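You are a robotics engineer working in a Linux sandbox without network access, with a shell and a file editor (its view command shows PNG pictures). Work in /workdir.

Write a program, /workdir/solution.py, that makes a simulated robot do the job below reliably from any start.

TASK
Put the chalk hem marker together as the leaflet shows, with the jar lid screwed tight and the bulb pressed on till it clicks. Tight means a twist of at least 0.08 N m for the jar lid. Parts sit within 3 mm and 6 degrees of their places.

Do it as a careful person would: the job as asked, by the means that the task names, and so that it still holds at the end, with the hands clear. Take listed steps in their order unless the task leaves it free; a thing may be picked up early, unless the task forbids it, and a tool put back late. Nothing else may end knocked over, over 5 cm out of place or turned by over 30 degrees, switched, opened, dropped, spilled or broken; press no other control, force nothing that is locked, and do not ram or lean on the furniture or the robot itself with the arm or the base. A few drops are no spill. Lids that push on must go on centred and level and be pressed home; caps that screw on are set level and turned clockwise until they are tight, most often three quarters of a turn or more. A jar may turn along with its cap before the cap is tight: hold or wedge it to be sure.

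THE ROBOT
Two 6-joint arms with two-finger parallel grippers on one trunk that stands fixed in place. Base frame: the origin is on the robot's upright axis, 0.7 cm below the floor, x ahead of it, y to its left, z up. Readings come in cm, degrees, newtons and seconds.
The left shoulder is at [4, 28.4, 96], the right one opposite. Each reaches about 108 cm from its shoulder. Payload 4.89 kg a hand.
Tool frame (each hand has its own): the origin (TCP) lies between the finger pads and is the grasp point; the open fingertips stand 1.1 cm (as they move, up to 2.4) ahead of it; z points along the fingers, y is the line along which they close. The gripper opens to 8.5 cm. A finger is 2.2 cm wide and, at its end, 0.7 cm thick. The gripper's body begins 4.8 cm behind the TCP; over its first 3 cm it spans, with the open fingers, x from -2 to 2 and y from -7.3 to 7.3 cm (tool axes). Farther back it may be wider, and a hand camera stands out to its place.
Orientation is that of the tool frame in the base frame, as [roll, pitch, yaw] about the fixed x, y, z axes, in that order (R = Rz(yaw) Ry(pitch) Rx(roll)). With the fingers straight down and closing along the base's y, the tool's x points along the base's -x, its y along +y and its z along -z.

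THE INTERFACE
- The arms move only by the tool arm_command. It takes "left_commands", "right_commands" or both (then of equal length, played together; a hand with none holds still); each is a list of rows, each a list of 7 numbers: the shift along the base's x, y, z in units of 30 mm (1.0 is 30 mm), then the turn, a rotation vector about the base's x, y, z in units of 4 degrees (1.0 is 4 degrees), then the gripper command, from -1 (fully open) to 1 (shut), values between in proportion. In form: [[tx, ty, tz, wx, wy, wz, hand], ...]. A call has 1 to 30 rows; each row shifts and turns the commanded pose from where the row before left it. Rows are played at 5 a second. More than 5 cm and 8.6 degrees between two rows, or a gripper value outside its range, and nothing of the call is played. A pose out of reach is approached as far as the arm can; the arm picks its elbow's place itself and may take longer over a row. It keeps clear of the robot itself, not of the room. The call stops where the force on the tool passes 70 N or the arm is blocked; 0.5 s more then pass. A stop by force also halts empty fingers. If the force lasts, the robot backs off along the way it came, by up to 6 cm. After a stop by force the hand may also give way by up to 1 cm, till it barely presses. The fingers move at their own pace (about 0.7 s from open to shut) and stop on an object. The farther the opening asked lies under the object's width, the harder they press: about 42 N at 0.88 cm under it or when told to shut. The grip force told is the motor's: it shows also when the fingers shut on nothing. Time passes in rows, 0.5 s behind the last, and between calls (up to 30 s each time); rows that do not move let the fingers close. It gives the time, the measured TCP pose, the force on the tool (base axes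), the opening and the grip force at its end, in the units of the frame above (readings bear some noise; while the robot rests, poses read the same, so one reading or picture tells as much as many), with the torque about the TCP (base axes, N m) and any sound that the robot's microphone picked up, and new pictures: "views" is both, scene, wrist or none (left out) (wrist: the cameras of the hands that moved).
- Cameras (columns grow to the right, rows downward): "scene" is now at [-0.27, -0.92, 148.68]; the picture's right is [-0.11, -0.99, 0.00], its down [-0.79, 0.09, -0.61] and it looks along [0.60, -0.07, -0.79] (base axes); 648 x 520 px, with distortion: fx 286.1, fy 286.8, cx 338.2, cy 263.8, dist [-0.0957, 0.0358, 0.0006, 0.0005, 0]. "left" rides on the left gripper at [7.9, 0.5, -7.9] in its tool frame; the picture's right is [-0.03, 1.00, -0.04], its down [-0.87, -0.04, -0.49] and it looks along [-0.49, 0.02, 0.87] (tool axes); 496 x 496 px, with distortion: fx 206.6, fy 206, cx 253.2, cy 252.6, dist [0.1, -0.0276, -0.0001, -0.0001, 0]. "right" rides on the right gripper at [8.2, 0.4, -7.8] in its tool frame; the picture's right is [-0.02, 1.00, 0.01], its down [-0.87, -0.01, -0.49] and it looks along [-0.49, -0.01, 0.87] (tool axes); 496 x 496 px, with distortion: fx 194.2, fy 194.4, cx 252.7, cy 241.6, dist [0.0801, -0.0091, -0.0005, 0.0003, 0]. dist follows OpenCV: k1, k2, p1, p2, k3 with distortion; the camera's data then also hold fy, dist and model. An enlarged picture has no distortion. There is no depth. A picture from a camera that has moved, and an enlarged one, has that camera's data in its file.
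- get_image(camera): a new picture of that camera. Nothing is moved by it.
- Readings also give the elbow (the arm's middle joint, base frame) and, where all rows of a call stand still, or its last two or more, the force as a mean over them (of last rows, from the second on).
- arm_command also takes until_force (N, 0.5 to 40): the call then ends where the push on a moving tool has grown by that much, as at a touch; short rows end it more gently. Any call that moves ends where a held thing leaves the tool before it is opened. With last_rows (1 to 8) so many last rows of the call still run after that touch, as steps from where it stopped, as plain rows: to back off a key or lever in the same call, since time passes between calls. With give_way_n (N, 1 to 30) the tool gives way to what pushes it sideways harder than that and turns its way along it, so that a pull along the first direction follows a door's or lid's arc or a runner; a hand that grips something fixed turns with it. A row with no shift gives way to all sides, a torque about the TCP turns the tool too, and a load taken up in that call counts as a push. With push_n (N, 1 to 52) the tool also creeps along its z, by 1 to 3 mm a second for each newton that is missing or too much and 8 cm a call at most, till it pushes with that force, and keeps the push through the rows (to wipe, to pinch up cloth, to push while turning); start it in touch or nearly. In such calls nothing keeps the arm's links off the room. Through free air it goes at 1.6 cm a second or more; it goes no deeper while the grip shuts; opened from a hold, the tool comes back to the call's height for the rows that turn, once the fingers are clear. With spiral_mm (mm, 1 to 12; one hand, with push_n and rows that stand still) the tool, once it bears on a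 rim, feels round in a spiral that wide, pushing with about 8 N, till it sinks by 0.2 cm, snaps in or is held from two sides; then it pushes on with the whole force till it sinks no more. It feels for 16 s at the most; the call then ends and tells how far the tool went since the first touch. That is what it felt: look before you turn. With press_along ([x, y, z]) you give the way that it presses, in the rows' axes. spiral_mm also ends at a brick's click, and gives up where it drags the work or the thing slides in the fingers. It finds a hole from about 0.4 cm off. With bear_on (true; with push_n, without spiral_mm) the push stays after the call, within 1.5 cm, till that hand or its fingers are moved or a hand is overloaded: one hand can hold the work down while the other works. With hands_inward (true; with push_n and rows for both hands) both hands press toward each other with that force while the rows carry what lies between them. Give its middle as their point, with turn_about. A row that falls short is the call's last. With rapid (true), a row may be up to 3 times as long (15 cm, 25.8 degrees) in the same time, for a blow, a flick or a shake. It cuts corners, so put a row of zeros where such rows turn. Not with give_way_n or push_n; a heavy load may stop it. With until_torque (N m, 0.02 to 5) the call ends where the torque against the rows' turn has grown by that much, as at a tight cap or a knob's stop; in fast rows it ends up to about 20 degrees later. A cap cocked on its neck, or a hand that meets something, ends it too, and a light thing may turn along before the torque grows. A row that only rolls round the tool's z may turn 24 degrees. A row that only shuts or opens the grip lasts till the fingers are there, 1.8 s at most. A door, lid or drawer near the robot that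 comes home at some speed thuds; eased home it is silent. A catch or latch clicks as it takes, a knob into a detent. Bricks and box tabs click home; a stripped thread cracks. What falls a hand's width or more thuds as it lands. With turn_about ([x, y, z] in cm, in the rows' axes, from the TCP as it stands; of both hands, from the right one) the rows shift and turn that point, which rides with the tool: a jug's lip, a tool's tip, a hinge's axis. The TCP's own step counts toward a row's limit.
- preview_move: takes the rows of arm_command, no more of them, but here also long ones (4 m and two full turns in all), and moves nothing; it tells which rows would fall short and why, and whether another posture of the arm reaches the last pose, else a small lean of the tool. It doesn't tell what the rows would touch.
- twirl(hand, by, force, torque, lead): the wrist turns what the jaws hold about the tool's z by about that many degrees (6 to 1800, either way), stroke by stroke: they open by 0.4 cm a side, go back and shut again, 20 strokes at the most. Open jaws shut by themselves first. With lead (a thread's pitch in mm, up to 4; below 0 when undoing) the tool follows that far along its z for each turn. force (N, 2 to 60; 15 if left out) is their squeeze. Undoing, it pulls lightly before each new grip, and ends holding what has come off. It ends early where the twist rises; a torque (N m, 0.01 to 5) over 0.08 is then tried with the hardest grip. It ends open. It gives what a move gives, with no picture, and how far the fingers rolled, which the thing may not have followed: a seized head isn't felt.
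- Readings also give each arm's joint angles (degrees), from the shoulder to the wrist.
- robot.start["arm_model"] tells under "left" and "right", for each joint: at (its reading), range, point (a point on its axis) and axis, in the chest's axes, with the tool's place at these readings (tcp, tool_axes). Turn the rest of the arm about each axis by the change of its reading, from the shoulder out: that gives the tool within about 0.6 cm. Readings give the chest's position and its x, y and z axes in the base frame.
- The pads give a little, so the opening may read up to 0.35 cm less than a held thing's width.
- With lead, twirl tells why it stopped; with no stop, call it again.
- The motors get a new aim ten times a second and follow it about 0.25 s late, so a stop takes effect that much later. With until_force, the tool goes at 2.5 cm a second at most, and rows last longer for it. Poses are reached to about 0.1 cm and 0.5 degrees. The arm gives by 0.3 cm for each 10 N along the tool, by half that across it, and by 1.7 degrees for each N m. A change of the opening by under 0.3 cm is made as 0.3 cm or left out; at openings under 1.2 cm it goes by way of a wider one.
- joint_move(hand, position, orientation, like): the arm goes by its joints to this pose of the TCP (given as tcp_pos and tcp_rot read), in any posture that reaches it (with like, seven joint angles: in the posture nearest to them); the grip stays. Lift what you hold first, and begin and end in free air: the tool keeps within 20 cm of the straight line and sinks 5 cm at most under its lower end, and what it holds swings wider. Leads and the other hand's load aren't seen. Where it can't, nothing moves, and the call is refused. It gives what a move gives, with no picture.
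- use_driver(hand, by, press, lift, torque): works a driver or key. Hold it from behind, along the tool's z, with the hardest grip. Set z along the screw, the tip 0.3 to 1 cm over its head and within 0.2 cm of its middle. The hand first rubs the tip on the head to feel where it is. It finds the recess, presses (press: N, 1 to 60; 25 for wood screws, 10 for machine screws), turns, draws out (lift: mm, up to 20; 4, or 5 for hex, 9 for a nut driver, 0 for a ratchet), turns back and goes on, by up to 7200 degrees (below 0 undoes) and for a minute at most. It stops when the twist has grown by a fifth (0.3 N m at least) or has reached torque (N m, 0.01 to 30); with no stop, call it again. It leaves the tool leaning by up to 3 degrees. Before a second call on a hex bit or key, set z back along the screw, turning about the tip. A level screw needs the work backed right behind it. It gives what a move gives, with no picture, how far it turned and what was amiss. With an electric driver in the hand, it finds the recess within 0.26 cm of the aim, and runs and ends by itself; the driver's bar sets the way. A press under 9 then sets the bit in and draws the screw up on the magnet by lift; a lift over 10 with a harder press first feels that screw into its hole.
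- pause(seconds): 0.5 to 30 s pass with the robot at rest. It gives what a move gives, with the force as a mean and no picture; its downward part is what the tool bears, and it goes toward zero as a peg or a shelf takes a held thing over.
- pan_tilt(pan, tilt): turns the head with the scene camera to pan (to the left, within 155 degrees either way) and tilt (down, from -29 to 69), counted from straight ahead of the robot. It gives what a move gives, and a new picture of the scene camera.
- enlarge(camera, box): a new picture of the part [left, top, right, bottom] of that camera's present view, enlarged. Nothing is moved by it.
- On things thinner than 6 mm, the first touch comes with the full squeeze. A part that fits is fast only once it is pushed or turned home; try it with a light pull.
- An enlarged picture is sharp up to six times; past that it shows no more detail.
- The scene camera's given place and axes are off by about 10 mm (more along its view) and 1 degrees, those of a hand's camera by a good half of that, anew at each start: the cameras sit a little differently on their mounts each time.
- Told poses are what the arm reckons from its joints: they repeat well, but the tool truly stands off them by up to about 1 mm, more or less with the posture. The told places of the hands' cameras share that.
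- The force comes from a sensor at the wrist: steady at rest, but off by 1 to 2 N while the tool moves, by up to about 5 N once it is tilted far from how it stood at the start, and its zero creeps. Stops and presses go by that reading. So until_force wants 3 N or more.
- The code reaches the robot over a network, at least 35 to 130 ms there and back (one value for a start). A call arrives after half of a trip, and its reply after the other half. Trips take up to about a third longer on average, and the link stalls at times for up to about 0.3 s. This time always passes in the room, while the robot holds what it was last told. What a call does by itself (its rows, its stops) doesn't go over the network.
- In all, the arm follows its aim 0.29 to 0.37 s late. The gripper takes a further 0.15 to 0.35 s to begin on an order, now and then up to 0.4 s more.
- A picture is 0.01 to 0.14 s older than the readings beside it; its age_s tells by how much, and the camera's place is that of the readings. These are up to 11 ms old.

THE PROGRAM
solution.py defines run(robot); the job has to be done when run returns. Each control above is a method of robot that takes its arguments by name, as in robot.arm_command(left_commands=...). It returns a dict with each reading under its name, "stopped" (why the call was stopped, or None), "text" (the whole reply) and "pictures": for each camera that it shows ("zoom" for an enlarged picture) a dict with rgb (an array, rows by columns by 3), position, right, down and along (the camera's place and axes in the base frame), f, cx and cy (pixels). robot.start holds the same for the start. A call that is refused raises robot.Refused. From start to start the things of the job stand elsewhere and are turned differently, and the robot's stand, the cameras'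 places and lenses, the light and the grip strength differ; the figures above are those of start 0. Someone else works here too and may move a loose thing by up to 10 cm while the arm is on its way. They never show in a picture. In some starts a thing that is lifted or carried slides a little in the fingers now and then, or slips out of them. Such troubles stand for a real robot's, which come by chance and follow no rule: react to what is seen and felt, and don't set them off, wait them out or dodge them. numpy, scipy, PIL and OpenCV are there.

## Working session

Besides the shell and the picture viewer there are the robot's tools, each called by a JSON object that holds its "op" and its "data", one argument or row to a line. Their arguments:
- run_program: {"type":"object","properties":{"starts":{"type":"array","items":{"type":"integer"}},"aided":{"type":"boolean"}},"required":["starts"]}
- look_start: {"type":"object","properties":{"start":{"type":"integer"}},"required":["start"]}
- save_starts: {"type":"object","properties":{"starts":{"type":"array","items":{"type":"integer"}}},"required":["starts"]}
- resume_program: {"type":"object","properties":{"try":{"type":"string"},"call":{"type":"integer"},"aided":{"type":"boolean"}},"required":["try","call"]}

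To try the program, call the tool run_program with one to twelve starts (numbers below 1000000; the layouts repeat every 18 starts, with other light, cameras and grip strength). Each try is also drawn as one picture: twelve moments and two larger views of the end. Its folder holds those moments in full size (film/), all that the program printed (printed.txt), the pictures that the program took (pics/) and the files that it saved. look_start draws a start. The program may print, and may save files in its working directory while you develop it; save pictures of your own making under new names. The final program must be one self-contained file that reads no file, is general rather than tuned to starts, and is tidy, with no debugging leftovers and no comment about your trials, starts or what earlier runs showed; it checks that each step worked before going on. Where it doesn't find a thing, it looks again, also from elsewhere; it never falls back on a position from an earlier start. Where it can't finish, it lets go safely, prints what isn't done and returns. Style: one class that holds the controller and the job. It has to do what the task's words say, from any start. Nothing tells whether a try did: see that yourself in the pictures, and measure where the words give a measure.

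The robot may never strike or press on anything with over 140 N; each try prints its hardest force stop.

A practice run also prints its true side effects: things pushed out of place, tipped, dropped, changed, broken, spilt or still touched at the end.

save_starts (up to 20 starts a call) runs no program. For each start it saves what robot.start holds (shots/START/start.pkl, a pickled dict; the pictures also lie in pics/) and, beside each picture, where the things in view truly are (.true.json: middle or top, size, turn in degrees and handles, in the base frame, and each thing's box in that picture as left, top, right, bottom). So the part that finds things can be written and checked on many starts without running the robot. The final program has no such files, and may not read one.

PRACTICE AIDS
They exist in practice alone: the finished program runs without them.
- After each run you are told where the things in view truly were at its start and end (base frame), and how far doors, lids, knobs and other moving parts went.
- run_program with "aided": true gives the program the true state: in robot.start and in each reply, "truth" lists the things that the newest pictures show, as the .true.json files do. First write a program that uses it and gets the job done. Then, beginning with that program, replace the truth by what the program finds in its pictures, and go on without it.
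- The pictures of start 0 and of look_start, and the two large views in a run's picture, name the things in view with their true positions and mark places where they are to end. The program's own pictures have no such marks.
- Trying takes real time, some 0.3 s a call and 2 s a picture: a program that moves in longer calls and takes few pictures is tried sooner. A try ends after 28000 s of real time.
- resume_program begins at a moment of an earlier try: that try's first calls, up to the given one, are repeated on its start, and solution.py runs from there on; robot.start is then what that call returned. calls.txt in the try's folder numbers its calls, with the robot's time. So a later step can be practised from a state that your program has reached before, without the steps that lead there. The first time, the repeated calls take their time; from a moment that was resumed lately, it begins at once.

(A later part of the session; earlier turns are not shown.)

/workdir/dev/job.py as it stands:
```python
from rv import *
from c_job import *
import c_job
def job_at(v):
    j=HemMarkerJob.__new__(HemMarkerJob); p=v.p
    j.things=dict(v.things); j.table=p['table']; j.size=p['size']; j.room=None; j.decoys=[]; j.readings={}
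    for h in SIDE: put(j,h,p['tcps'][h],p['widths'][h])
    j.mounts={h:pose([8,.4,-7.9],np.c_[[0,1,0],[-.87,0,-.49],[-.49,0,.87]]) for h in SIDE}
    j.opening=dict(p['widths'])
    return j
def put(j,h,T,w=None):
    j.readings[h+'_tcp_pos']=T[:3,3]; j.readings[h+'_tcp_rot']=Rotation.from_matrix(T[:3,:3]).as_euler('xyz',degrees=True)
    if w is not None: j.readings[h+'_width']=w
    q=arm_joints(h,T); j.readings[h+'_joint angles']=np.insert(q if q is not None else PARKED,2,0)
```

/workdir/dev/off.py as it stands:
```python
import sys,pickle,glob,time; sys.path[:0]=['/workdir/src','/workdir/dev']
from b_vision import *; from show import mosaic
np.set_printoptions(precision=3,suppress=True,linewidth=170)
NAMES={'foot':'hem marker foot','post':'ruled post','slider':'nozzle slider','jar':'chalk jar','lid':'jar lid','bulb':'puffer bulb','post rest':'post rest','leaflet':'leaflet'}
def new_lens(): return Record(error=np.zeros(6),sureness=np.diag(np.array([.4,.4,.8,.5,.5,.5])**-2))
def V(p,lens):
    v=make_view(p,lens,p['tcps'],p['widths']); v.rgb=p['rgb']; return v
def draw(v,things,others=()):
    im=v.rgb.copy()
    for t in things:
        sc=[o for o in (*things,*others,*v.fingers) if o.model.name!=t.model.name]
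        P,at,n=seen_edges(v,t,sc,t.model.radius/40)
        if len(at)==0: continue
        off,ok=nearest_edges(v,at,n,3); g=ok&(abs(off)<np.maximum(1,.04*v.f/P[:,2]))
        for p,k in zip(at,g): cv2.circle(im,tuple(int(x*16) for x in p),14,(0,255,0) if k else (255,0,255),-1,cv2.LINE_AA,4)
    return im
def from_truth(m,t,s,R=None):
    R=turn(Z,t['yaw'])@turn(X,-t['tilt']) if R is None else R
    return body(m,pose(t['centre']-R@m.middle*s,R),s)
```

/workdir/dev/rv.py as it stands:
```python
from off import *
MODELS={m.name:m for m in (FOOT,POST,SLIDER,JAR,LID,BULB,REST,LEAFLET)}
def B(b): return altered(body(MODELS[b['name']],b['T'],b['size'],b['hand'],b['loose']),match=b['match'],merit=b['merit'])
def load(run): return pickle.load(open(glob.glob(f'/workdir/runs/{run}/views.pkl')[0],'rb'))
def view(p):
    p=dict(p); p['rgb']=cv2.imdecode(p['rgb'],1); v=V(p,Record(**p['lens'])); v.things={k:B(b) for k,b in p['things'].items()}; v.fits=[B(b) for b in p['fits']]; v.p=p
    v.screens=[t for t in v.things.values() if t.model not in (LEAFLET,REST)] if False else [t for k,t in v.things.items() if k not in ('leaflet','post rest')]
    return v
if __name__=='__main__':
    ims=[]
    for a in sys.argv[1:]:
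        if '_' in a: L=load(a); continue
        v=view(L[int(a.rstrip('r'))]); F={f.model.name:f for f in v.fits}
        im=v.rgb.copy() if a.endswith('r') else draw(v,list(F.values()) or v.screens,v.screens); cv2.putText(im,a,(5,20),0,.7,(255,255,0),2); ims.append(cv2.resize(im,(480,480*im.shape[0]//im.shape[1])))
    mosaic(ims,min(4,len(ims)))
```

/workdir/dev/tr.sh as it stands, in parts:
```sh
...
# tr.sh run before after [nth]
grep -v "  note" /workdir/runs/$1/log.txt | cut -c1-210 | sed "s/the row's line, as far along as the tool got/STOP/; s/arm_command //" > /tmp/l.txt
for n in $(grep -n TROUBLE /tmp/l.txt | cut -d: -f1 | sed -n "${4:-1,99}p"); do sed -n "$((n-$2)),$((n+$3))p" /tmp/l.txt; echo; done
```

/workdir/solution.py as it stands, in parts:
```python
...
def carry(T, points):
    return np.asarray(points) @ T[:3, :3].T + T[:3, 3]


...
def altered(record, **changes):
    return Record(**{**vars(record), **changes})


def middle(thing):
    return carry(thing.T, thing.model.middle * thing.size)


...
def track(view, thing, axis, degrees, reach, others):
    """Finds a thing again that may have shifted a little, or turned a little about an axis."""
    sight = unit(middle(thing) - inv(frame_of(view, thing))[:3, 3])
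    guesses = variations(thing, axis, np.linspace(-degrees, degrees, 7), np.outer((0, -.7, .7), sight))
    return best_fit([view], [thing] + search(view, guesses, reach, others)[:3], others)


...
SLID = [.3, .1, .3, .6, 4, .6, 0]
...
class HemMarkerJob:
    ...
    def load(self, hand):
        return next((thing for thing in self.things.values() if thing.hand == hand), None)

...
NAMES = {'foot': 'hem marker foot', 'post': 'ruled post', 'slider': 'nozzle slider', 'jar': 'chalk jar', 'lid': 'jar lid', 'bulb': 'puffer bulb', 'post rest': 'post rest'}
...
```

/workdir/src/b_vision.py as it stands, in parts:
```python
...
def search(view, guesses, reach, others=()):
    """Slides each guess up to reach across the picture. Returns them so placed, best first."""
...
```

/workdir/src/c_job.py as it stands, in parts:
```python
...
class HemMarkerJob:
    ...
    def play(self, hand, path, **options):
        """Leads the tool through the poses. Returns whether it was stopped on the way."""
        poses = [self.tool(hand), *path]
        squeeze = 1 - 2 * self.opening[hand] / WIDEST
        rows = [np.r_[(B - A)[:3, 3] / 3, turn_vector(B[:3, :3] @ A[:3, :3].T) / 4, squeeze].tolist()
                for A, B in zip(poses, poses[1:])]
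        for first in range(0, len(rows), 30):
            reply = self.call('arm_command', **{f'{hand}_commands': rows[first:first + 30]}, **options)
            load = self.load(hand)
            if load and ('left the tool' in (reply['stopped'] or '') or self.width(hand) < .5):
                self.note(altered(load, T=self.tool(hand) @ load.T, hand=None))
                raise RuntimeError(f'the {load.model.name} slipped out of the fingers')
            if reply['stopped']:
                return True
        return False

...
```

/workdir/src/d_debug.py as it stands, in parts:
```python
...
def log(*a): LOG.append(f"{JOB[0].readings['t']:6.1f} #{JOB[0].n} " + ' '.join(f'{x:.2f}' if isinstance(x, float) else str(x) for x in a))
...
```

{"op": "run_program", "data": {
  "starts": [110,116,117,123,124,125,108,114],
  "aided": true
}}

```text
start 110: the program ran to its end; ended at 671 s after 273 calls; force stops 0; side effects: none; picture: runs/017_start110/film.png
truly, at the start (base frame, cm): hem marker foot middle [58.4, 11.3, 75.5], turned -147.0 degrees; ruled post middle [44.8, 25.9, 75.2], turned -50.0 degrees; nozzle slider middle [71.5, -12.6, 74.4], turned 4.0 degrees; chalk jar middle [52.8, 1.6, 75.4], turned 174.0 degrees; jar lid middle [72.6, 0.9, 74.2], turned -107.0 degrees; puffer bulb middle [82.5, -2.5, 74.9], turned -170.0 degrees; leaflet middle [79.3, 28.7, 85.9], turned -51.0 degrees; post rest middle [45.0, 22.9, 73.8], turned -43.0 degrees; black crepe swatch middle [78.5, -28.8, 74.7], turned -56.0 degrees
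truly, at the end (base frame, cm): hem marker foot middle [58.4, 11.3, 75.5], turned -147.0 degrees; ruled post middle [61.0, 12.9, 83.7], turned -147.0 degrees; nozzle slider middle [57.3, 10.5, 88.3], turned -147.0 degrees; chalk jar middle [56.0, 9.6, 89.7], turned 123.0 degrees; jar lid middle [55.9, 9.5, 92.3], turned -165.0 degrees; puffer bulb middle [55.8, 9.4, 95.3], turned -111.0 degrees
The post is on the foot.
Trouble: the fingers did not close on the slider as they should.
Trouble: the slider slipped out of the fingers.
The slider is on the post.
The jar is on the slider.
The lid is tight at 0.14 N m.
The lid is on the jar.
The bulb is on the lid.
t 670.9 views 86 calls 273 cpu 143

start 116: the program ran to its end; ended at 567 s after 239 calls; force stops 0; side effects: none; picture: runs/017_start116/film.png
truly, at the start (base frame, cm): hem marker foot middle [46.2, 13.7, 76.8], turned 44.0 degrees; ruled post middle [39.8, 20.6, 76.5], turned -48.0 degrees; nozzle slider middle [58.5, -0.9, 75.6], turned -78.0 degrees; chalk jar middle [67.0, 8.9, 76.7], turned 157.0 degrees; jar lid middle [88.7, -9.1, 75.5], turned -62.0 degrees; puffer bulb middle [66.6, 22.0, 76.1], turned -142.0 degrees; leaflet middle [88.0, 26.9, 87.8], turned -38.0 degrees; black crepe swatch middle [75.6, -26.0, 76.0], turned -59.0 degrees; grey wool swatch middle [81.8, -32.6, 76.0], turned -59.0 degrees; green satin swatch middle [88.2, -18.5, 76.0], turned -59.0 degrees; card rest middle [86.3, -24.8, 75.0], turned -59.0 degrees; post rest middle [39.8, 20.6, 75.1], turned -48.0 degrees
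truly, at the end (base frame, cm): hem marker foot middle [46.2, 13.7, 76.8], turned 44.0 degrees; ruled post middle [44.0, 11.5, 85.1], turned 44.0 degrees; nozzle slider middle [47.2, 14.6, 89.8], turned 44.0 degrees; chalk jar middle [48.4, 15.8, 91.2], turned 134.0 degrees; jar lid middle [48.5, 15.9, 93.9], turned -147.0 degrees; puffer bulb middle [48.5, 15.9, 97.0], turned -135.0 degrees
The post is on the foot.
Trouble: the slider slipped out of the fingers.
The slider is on the post.
The jar is on the slider.
The lid is tight at 0.23 N m.
The lid is on the jar.
The bulb is on the lid.
t 566.6 views 75 calls 239 cpu 114

start 117: the program ran to its end; ended at 784 s after 395 calls; force stops 0; side effects: hem post on the floor; picture: runs/017_start117/film.png
truly, at the start (base frame, cm): hem marker foot middle [68.4, 2.4, 76.2], turned 114.0 degrees; ruled post middle [54.0, 10.2, 74.6], turned -58.0 degrees; nozzle slider middle [99.6, -8.7, 75.0], turned 82.0 degrees; chalk jar middle [64.2, -14.8, 76.1], turned -93.0 degrees; jar lid middle [80.8, 5.7, 74.9], turned -2.0 degrees; puffer bulb middle [85.9, -17.6, 75.5], turned -93.0 degrees; black crepe swatch middle [85.9, -37.4, 75.3], turned -40.0 degrees; post rest middle [54.8, 16.8, 74.5], turned -66.0 degrees; green satin swatch middle [94.9, -26.5, 75.3], turned -40.0 degrees; card rest middle [95.1, -32.8, 74.4], turned -40.0 degrees; grey wool swatch middle [93.6, -41.3, 75.3], turned -40.0 degrees; leaflet middle [93.0, 23.1, 86.2], turned -66.0 degrees; red satin swatch middle [102.6, -30.4, 75.3], turned -40.0 degrees
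truly, at the end (base frame, cm): hem marker foot middle [65.1, -0.4, 76.2], turned 113.0 degrees; ruled post middle [43.2, -34.4, 0.9], turned 117.0 degrees; nozzle slider middle [56.9, -0.4, 75.0], turned 90.0 degrees; chalk jar middle [64.2, -14.8, 76.1], turned -93.0 degrees; jar lid middle [80.8, 5.7, 74.9], turned -2.0 degrees; puffer bulb middle [85.9, -17.6, 75.5], turned -93.0 degrees
The post is on the foot.
Trouble: the post is not where it was.
Trouble: the post is not where it was.
Trouble: the post is not where it was.
Trouble: the post is not where it was.
Trouble: the post is not where it was.
Not done: slider, jar, lid, bulb
t 783.7 views 201 calls 395 cpu 354

start 123: the program ran to its end; ended at 523 s after 233 calls; force stops 0; side effects: none; picture: runs/017_start123/film.png
truly, at the start (base frame, cm): hem marker foot middle [57.1, 4.8, 76.0], turned -125.0 degrees; ruled post middle [48.7, 17.9, 75.2], turned -46.0 degrees; nozzle slider middle [73.6, -14.6, 74.8], turned -64.0 degrees; chalk jar middle [79.2, -9.3, 75.9], turned -42.0 degrees; jar lid middle [86.9, -4.5, 74.7], turned -52.0 degrees; puffer bulb middle [72.8, 18.6, 75.3], turned 57.0 degrees; leaflet middle [82.8, 31.1, 86.2], turned -49.0 degrees; post rest middle [49.4, 20.0, 74.3], turned -20.0 degrees; black crepe swatch middle [84.9, -20.9, 75.1], turned -51.0 degrees; grey wool swatch middle [91.5, -26.3, 75.1], turned -51.0 degrees
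truly, at the end (base frame, cm): hem marker foot middle [57.1, 4.8, 76.0], turned -125.0 degrees; ruled post middle [58.8, 7.3, 84.2], turned -125.0 degrees; nozzle slider middle [56.2, 3.7, 88.7], turned -125.0 degrees; chalk jar middle [55.3, 2.4, 90.1], turned -35.0 degrees; jar lid middle [55.2, 2.3, 92.7], turned 98.0 degrees; puffer bulb middle [55.1, 2.2, 95.7], turned 40.0 degrees
The post is on the foot.
The slider is on the post.
The jar is on the slider.
The lid is tight at 0.16 N m.
The lid is on the jar.
The bulb is on the lid.
t 522.6 views 68 calls 233 cpu 99

start 124: the program ran to its end; ended at 498 s after 205 calls; force stops 0; side effects: none; picture: runs/017_start124/film.png
truly, at the start (base frame, cm): hem marker foot middle [58.6, 19.8, 76.2], turned -47.0 degrees; ruled post middle [40.0, 26.2, 75.8], turned -43.0 degrees; nozzle slider middle [49.1, 9.3, 75.0], turned -59.0 degrees; chalk jar middle [70.3, 7.5, 76.1], turned 135.0 degrees; jar lid middle [70.6, 1.4, 74.8], turned 122.0 degrees; puffer bulb middle [82.2, 4.0, 75.5], turned -11.0 degrees; leaflet middle [80.6, 36.3, 86.2], turned -33.0 degrees; black crepe swatch middle [79.9, -21.0, 75.3], turned -32.0 degrees; green satin swatch middle [87.6, -8.7, 75.3], turned -32.0 degrees; post rest middle [36.7, 25.1, 74.4], turned -36.0 degrees; card rest middle [88.6, -15.2, 74.4], turned -32.0 degrees; grey wool swatch middle [88.2, -24.0, 75.3], turned -32.0 degrees
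truly, at the end (base frame, cm): hem marker foot middle [58.6, 19.8, 76.2], turned -47.0 degrees; ruled post middle [56.5, 22.1, 84.8], turned -47.0 degrees; nozzle slider middle [59.6, 18.8, 89.5], turned -47.0 degrees; chalk jar middle [60.8, 17.6, 91.0], turned -136.0 degrees; jar lid middle [60.9, 17.5, 93.7], turned -104.0 degrees; puffer bulb middle [61.0, 17.4, 96.9], turned -70.0 degrees
The post is on the foot.
The slider is on the post.
The jar is on the slider.
The lid is tight at 0.14 N m.
The lid is on the jar.
The bulb is on the lid.
t 497.6 views 60 calls 205 cpu 100

start 125: the program ran to its end; ended at 579 s after 238 calls; force stops 0; side effects: none; picture: runs/017_start125/film.png
truly, at the start (base frame, cm): hem marker foot middle [69.0, 10.3, 76.9], turned -71.0 degrees; ruled post middle [57.4, 31.5, 76.7], turned -46.0 degrees; nozzle slider middle [55.4, 7.7, 75.8], turned 135.0 degrees; chalk jar middle [79.2, 15.9, 76.8], turned -159.0 degrees; jar lid middle [75.3, -2.2, 75.6], turned 0.0 degrees; puffer bulb middle [76.8, -15.2, 76.3], turned 44.0 degrees; post rest middle [54.5, 30.8, 75.3], turned -39.0 degrees; black crepe swatch middle [83.9, -26.5, 76.2], turned -29.0 degrees; leaflet middle [89.7, 31.5, 86.8], turned -58.0 degrees; green satin swatch middle [91.3, -13.5, 76.2], turned -29.0 degrees
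truly, at the end (base frame, cm): hem marker foot middle [69.1, 10.4, 76.9], turned -72.0 degrees; ruled post middle [68.2, 13.3, 85.0], turned -72.0 degrees; nozzle slider middle [69.6, 9.2, 89.5], turned -72.0 degrees; chalk jar middle [70.1, 7.6, 90.8], turned -162.0 degrees; jar lid middle [70.2, 7.5, 93.4], turned -118.0 degrees; puffer bulb middle [70.2, 7.4, 96.4], turned 45.0 degrees
The post is on the foot.
Trouble: the jar is not where it was.
The slider is on the post.
The jar is on the slider.
The lid is tight at 0.15 N m.
The lid is on the jar.
The bulb is on the lid.
t 579.3 views 84 calls 238 cpu 122

start 108: the program ran to its end; ended at 502 s after 200 calls; force stops 0; side effects: none; picture: runs/017_start108/film.png
truly, at the start (base frame, cm): hem marker foot middle [77.6, -5.7, 77.1], turned -7.0 degrees; ruled post middle [42.5, 12.1, 76.5], turned -19.0 degrees; nozzle slider middle [67.6, -18.3, 76.0], turned -67.0 degrees; chalk jar middle [59.4, -9.3, 77.0], turned -166.0 degrees; jar lid middle [51.3, -0.8, 75.9], turned -57.0 degrees; puffer bulb middle [83.4, -26.1, 76.5], turned -70.0 degrees; leaflet middle [94.5, 15.1, 88.6], turned -49.0 degrees; post rest middle [44.9, 12.2, 75.6], turned -47.0 degrees; black crepe swatch middle [85.8, -40.2, 76.4], turned -24.0 degrees
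truly, at the end (base frame, cm): hem marker foot middle [77.6, -5.7, 77.1], turned -7.0 degrees; ruled post middle [74.7, -5.4, 85.1], turned 173.0 degrees; nozzle slider middle [78.9, -5.9, 89.6], turned -7.0 degrees; chalk jar middle [80.5, -6.1, 90.9], turned 173.0 degrees; jar lid middle [80.6, -6.1, 93.5], turned 152.0 degrees; puffer bulb middle [80.7, -6.1, 96.4], turned -129.0 degrees
The post is on the foot.
The slider is on the post.
The jar is on the slider.
The lid is tight at 0.20 N m.
The lid is on the jar.
The bulb is on the lid.
t 501.7 views 60 calls 200 cpu 95

start 114: the program ran to its end; ended at 627 s after 282 calls; force stops 0; side effects: none; picture: runs/017_start114/film.png
truly, at the start (base frame, cm): hem marker foot middle [53.8, 12.7, 76.9], turned 13.0 degrees; ruled post middle [46.2, 27.1, 76.7], turned -37.0 degrees; nozzle slider middle [74.5, -12.2, 75.8], turned 103.0 degrees; chalk jar middle [78.4, 14.9, 76.9], turned -34.0 degrees; jar lid middle [81.5, -2.8, 75.7], turned 85.0 degrees; puffer bulb middle [70.6, 0.9, 76.3], turned -7.0 degrees; post rest middle [43.9, 25.8, 75.3], turned -59.0 degrees; leaflet middle [84.2, 35.5, 87.3], turned -60.0 degrees
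truly, at the end (base frame, cm): hem marker foot middle [53.8, 12.7, 76.9], turned 13.0 degrees; ruled post middle [50.9, 12.0, 85.2], turned -168.0 degrees; nozzle slider middle [55.2, 12.8, 89.7], turned 12.0 degrees; chalk jar middle [56.8, 13.1, 91.1], turned 12.0 degrees; jar lid middle [56.9, 13.1, 93.7], turned 175.0 degrees; puffer bulb middle [57.0, 13.1, 96.7], turned -84.0 degrees
The post is on the foot.
The slider is on the post.
The jar is on the slider.
The lid is tight at 0.14 N m.
The lid is on the jar.
The bulb is on the lid.
t 626.9 views 87 calls 282 cpu 116
```

```bash
cd /workdir && grep -v "  note\|identify" runs/017_start117/log.txt | cut -c1-190 | sed "s/the row's line, as far along as the tool got/STOP/; s/arm_command //" | awk '/INSPECT post/{f=1} f{print; n++} /TROUBLE/{exit}' | grep -v "track v.* \(jar\|lid\|bulb\)" | head -50
```

```text
 191.6 #92 INSPECT post v41 aside 0.02 above -0.09 deg 0.14 match 0.88  err [-0.16 -0.03 -0.02] tilt 0.1/0 yaw 114.0/-66.0
 197.7 #93 review cpu 64
 197.7 #94   track v42 foot merit 1.96 match 0.89 [67.77  2.35 76.53] up [-0.  0.  1.] err [-0.63 -0.05  0.33] tilt 0.2/0 yaw 113.9/114.0
 197.7 #94   track v42 slider merit 2.01 match 0.72 [56.7  -0.53 74.99] up [-0.   -0.03  1.  ] err [-0.1  -0.13 -0.01] tilt 1.8/0 yaw 90.4/90.0
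 197.7 #94 take slider cpu 68
 197.7 #94   plan left direct cost 2.34 0.79 1.55 tcp [0.   0.   2.97] x [ 1. -0.  0.] lean 0 0 open 3.79 0.3s
 209.3 #97   track v43 slider merit 2.22 match 0.98 [56.74 -0.44 75.03] up [0. 0. 1.] err [-0.06 -0.04  0.03] tilt 0.2/0 yaw 89.9/90.0
 209.3 #97   plan left direct cost 0.21 0.37 1.34 tcp [0.   0.   2.97] x [ 1. -0.  0.] lean 0 0 open 3.79 0.3s
 219.0 #100   track v44 slider merit 2.28 match 0.94 [56.68 -0.46 75.11] up [0. 0. 1.] err [-0.12 -0.06  0.11] tilt 0.1/0 yaw 89.9/90.0
 219.0 #100   plan left direct cost 0.13 0.33 1.30 tcp [0.   0.   2.97] x [ 1. -0.  0.] lean 0 0 open 3.79 0.4s
 224.3 #102     {'until_force': 6}   [56.7  -4.93 76.69] F [0.3, 0.8, 0.3] M [-0.12, 0.06, 0.02] w 3.75   
 229.1 #105 line_up slider   cpu 76
 233.2 #107   best_fit v45 post merit 1.95 match 0.88 [69.72 -0.51 84.58] up [-0.  0.  1.] err [ 0.02 -0.01 -0.02] tilt 0.1/0 yaw 113.9/-66.0
 235.4 #109   best_fit v46 slider merit 2.06 match 0.95 [ 4.47 -0.    1.56] up [ 0.  0. -1.] err [-0.01 -0.08  0.15] tilt 0.1/0 yaw 114.3/114.0
 235.4 #109   track v46 slider merit 2.06 match 0.95 [ 4.47 -0.    1.56] up [ 0.  0. -1.] err [-0.01 -0.08  0.15] tilt 0.1/0 yaw 114.3/114.0
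 235.4 #109   track v46 slider merit 2.07 match 0.96 [ 4.47 -0.01  1.56] up [ 0.  0. -1.] err [-0.02 -0.08  0.15] tilt 0.2/0 yaw 114.3/114.0
 235.4 #109   track v46 slider merit 2.06 match 0.96 [ 4.47 -0.    1.56] up [ 0.  0. -1.] err [-0.02 -0.08  0.15] tilt 0.1/0 yaw 114.3/114.0
 235.4 #109   track v46 slider merit 2.06 match 0.95 [ 4.47 -0.01  1.57] up [ 0.  0. -1.] err [-0.02 -0.08  0.14] tilt 0.2/0 yaw 114.3/114.0
 235.4 #109 enter slider  cpu 79
 241.9 #111     {'until_force': 5}   [69.72 -0.51 96.44] F [-0.4, 1.2, -0.1] M [-0.17, -0.04, 0.03] w 2.16 above 5.53 aside 0.02  
 241.9 #111 sink slider  cpu 79
 243.2 #112     {'until_force': 7}  STOP  [69.73 -0.51 96.43] F [-0.3, 1.3, 0.6] M [-0.14, 0.01, 0.02] w 2.16 above 5.52 aside 0.03  
 244.6 #113     {'until_force': 5}  STOP  [69.73 -0.5  96.42] F [0.1, 1.1, 0.8] M [-0.11, 0.04, 0.03] w 2.16 above 5.51 aside 0.04  
 246.9 #114     {'push_n': 10}   [69.71 -0.51 96.37] F [-0.7, 2.1, 9.2] M [-0.07, 0.01, 0.03] w 2.16 above 5.46 aside 0.02  
 249.6 #116 line_up slider   cpu 79
 252.0 #118   best_fit v47 post merit 0.17 match 0.10 [67.82  0.05 84.59] up [-0.  0.  1.] err [19.02 16.95 73.59] tilt 0.1/176 yaw 110.3/150.0
 252.0 #118 TROUBLE the post is not where it was 2.19 3.35
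```

View /workdir/runs/017_start117/film.png

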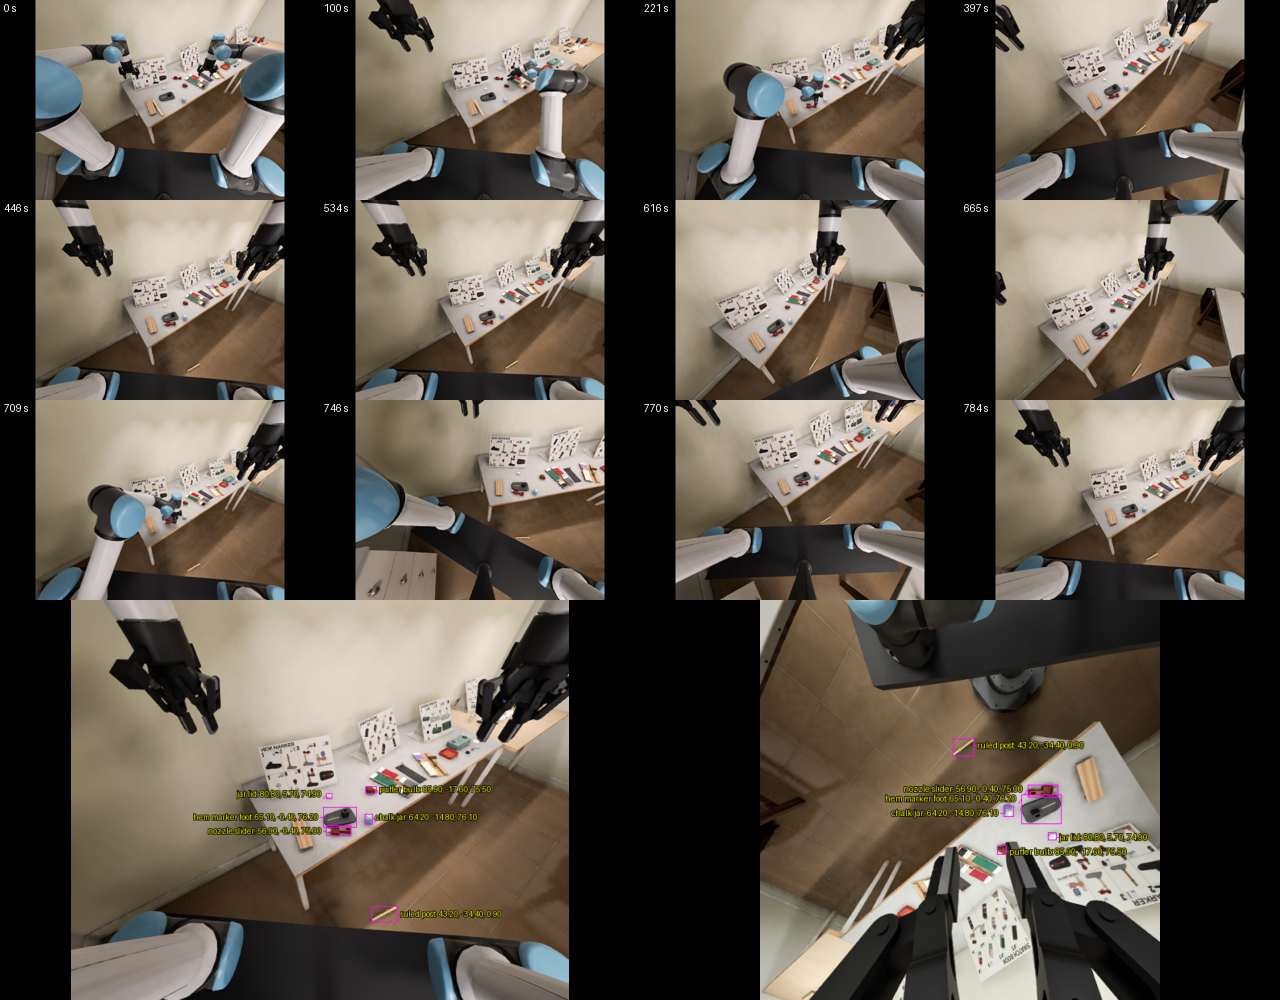

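```bash
cd /workdir && python - <<'E'
import glob,re
for part in ('slider','post','jar'):
  print(part)
  for f in sorted(glob.glob('runs/01[67]*/log.txt')):
    on=False; out=[]
    for l in open(f):
        if f'enter {part}' in l: on=True; out.append('|')
        elif 'let_go' in l or 'TROUBLE' in l or 'line_up' in l: on=False
        m=re.search(r"\{'(\w)\w+': (\d+)\}.*F \[(.*?)\].*above (\S+)",l)
        if on and m:
            F=[float(x) for x in m[3].split(',')]; out.append(f"{m[1]}{float(m[4]):.1f}"+(f"({(F[0]**2+F[1]**2)**.5:.0f},{F[2]:.0f})" if m[1]=='p' else ''))
    if len(out)>5-(part=='jar'): print(' ',f[5:8],f[14:17],' '.join(out))
E
python dev/rv.py 017_start117 45 46 46r 47r
```

```text
slider
  016 120 | u5.6 u0.3 u0.1 p0.1(2,10) u0.1 p0.1(2,10)
  016 122 | u5.5 u0.5 u0.1 p0.1(1,9) u0.1 p0.1(1,12)
  016 123 | u5.5 u0.4 u0.1 p0.1(0,8) u0.1 p0.1(1,11)
  016 124 | u5.5 u0.5 u0.4 p0.4(2,11) u0.4 p0.3(3,10)
  017 116 | u5.5 u0.5 u0.1 p0.1(0,9) u0.1 p0.1(1,9)
  017 123 | u5.5 u0.4 u0.1 p0.1(1,9) u0.1 p0.1(2,9)
post
  016 118 | u3.1 u0.4 u0.1 p0.1(2,9) u0.1 p0.1(3,9)
  016 119 | u3.5 p1.1(2,-1) u0.4 u-0.1 p-0.1(4,9)
  016 122 | u3.1 u2.5 u2.5 p2.3(0,9) u1.9 u1.9 p1.5(1,7) u1.4 u1.4 p1.2(2,8)
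  016 123 | u3.1 u1.1 u1.1 p0.8(3,4) u0.6 p-0.0(6,10)
  016 124 | u3.5 p3.5(1,7) u3.5 p3.5(1,6) u3.5 p3.4(0,6) u3.6 p1.8(2,-1) u1.1 u0.9 p0.2(3,6) u-0.1 p-0.2(2,8)
  016 125 | u3.4 p1.6(1,-1) u0.4 u-0.0 p-0.0(1,9)
  017 123 | u3.4 p2.5(3,1) u0.5 u-0.0 p-0.0(2,10)
jar
```

View /tmp/a.png

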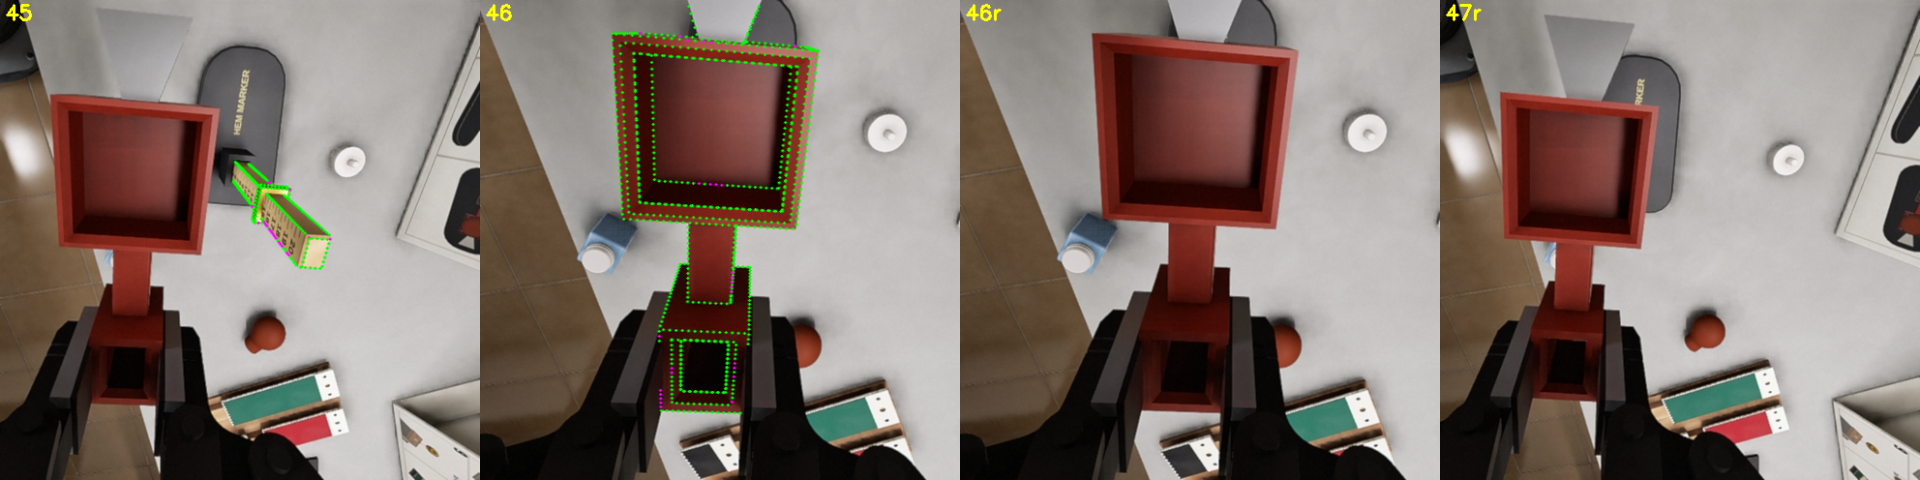

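```bash
cd /workdir/dev && python - <<'E'
from job import *
L=load('017_start117')
for k in (45,46,47):
    v=view(L[k]); tr=v.p['truth'][NAMES['slider']]; g=altered(v.things['slider'],loose=SLID); t=track(v,g,Y,10,1,v.screens)
    print(k,carry(inv(v.tools['left']),tr['centre']),tr['tilt'],tr['yaw'],middle(t),t.T[2,:3],t.match, v.p['truth'][NAMES['post']]['size'],v.p['size'],v.tools['left'][:3,3])
E
sed -n 109,118p ../runs/017_start117/calls.txt; cat > /tmp/probe.py <<'E'
def run(robot):
    r=robot.start; print(r['text'][:600]); h='left'
    def go(rows,**k):
        r=robot.arm_command(left_commands=rows,**k); print(k,r['left_tcp_pos'],r['left_tcp_rot'],r['left_wrist_force'],r['left_torque'],(r['stopped'] or '')[:30]); return r
    def truth():
        r=robot.get_image(camera='scene'); print([(t['name'][-6:],t['centre'],t['tilt'],t['yaw']) for t in r['truth'] if t['name'] in ('ruled post','nozzle slider','hem marker foot')])
    truth()
    r=robot.enlarge(camera='scene',box=[240,160,400,288])
    for f in (10,15,20,28):
        go([[0,0,0,0,0,0,1]]*8,push_n=f); truth()
E
cp /tmp/probe.py /workdir/solution.py
```

```text
45 [4.463 0.033 1.715] 0 114.0 [4.493 0.002 1.59 ] [ 0.004  0.001 -1.   ] 0.92046783625731 [2.5, 1.9, 19.4] 1.023523887317429 [63.   -5.59 99.9 ]
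46 [4.538 0.043 1.708] 0 114.0 [ 4.475 -0.001  1.555] [ 0.003  0.001 -1.   ] 0.9515527950310559 [2.5, 1.9, 19.4] 1.023523887317429 [69.82 -0.56 98.3 ]
47 [4.491 0.167 1.957] 3 114.0 [4.488 0.034 1.891] [ 0.05   0.013 -0.999] 0.9530284301606922 [2.5, 1.9, 19.4] 1.023523887317429 [63.16 -5.58 99.85]
109 235.4 s enlarge
110 239.1 s arm_command
111 241.9 s arm_command
112 243.2 s arm_command
113 244.6 s arm_command
114 246.9 s arm_command
115 247.9 s arm_command
116 249.6 s arm_command
117 252.0 s arm_command
118 252.0 s enlarge
```

{"op": "resume_program", "data": {
  "try": "017_start117",
  "call": 113,
  "aided": true
}}

```text
start 117: the program ran to its end; ended at 254 s after 10 calls; force stops 0; side effects: hem slider is still touched; picture: runs/018_start117/film.png
truly, at the start (base frame, cm): hem marker foot middle [68.4, 2.4, 76.2], turned 114.0 degrees; ruled post middle [54.0, 10.2, 74.6], turned -58.0 degrees; nozzle slider middle [99.6, -8.7, 75.0], turned 82.0 degrees; chalk jar middle [64.2, -14.8, 76.1], turned -93.0 degrees; jar lid middle [80.8, 5.7, 74.9], turned -2.0 degrees; puffer bulb middle [85.9, -17.6, 75.5], turned -93.0 degrees; black crepe swatch middle [85.9, -37.4, 75.3], turned -40.0 degrees; post rest middle [54.8, 16.8, 74.5], turned -66.0 degrees; green satin swatch middle [94.9, -26.5, 75.3], turned -40.0 degrees; card rest middle [95.1, -32.8, 74.4], turned -40.0 degrees; grey wool swatch middle [93.6, -41.3, 75.3], turned -40.0 degrees; leaflet middle [93.0, 23.1, 86.2], turned -66.0 degrees; red satin swatch middle [102.6, -30.4, 75.3], turned -40.0 degrees
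truly, at the end (base frame, cm): hem marker foot middle [68.4, 2.4, 76.2], turned 114.0 degrees; ruled post middle [69.7, -0.4, 84.6], turned -67.0 degrees; nozzle slider middle [68.0, 3.8, 93.6], turned 113.0 degrees; chalk jar middle [64.2, -14.8, 76.1], turned -93.0 degrees; jar lid middle [80.8, 5.7, 74.9], turned -2.0 degrees; puffer bulb middle [85.9, -17.6, 75.5], turned -93.0 degrees; post rest middle [54.8, 16.8, 74.5], turned -66.0 degrees; leaflet middle [93.0, 23.1, 86.2], turned -66.0 degrees; green satin swatch middle [94.9, -26.5, 75.3], turned -40.0 degrees
t: 244.6
left_tcp_pos: [69.7, -0.51, 96.39]
left_tcp_rot: [-179.8, -0.2, 113.1]
left_wrist_force: [0.1, 1.1, 0.8]
left_torque: [-0.11, 0.04, 0.03]
left_width: 2.16
left_grip_force: 44.9
left_joint angles: [23.6, 39.7, 0.0, 62.1, 101.6, 90.0, -43.3]
left_elbow: [30.61, 30.51, 128.68]
right_tcp_pos: [37.11, -28.68, 135.28]
right_tcp_rot: [-179.9, 0.1, 180.0]
right_wrist_force: [0.6, -0.1, -0.3]
right_torque: [0.01, 0.1, -0.01]
right_width: 3.35
right_grip_force: 0.0
right_joint angles: [0.0, -15.1, 0.0, 70.2, 55.1, 90.1, -0.1]
right_elbow: [-5.09, -41.29, 137.0]
left joints allow a turn about th
[('r foot', [68.4, 2.4, 76.2], 0, 114.0), ('d post', [69.7, -0.4, 84.6], 0, -67.0), ('slider', [68.0, 3.7, 94.4], 4, 113.0)]
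{'push_n': 10} [69.69, -0.51, 96.35] [-180.0, -0.2, 113.1] [-0.4, 1.4, 9.4] [0.03, 0.05, 0.01] 
[('r foot', [68.4, 2.4, 76.2], 0, 114.0), ('d post', [69.7, -0.5, 84.6], 0, -67.0), ('slider', [68.0, 3.7, 94.4], 4, 113.0)]
{'push_n': 15} [69.71, -0.46, 96.3] [179.9, -0.3, 113.1] [-0.4, 2.4, 13.8] [0.02, 0.07, 0.03] 
[('r foot', [68.4, 2.4, 76.2], 0, 114.0), ('d post', [69.7, -0.4, 84.6], 0, -67.0), ('slider', [68.0, 3.7, 94.3], 3, 113.0)]
{'push_n': 20} [69.72, -0.46, 96.24] [179.8, -0.5, 113.1] [-0.5, 3.0, 18.8] [0.21, 0.18, 0.03] 
[('r foot', [68.4, 2.4, 76.2], 0, 114.0), ('d post', [69.7, -0.4, 84.6], 0, -67.0), ('slider', [68.0, 3.7, 94.3], 3, 113.0)]
{'push_n': 28} [69.68, -0.42, 95.46] [179.9, -0.9, 113.1] [-1.5, 3.0, 15.3] [0.42, 0.16, 0.03] 
[('r foot', [68.4, 2.4, 76.2], 0, 114.0), ('d post', [69.7, -0.4, 84.6], 1, -67.0), ('slider', [68.0, 3.8, 93.6], 2, 113.0)]
```

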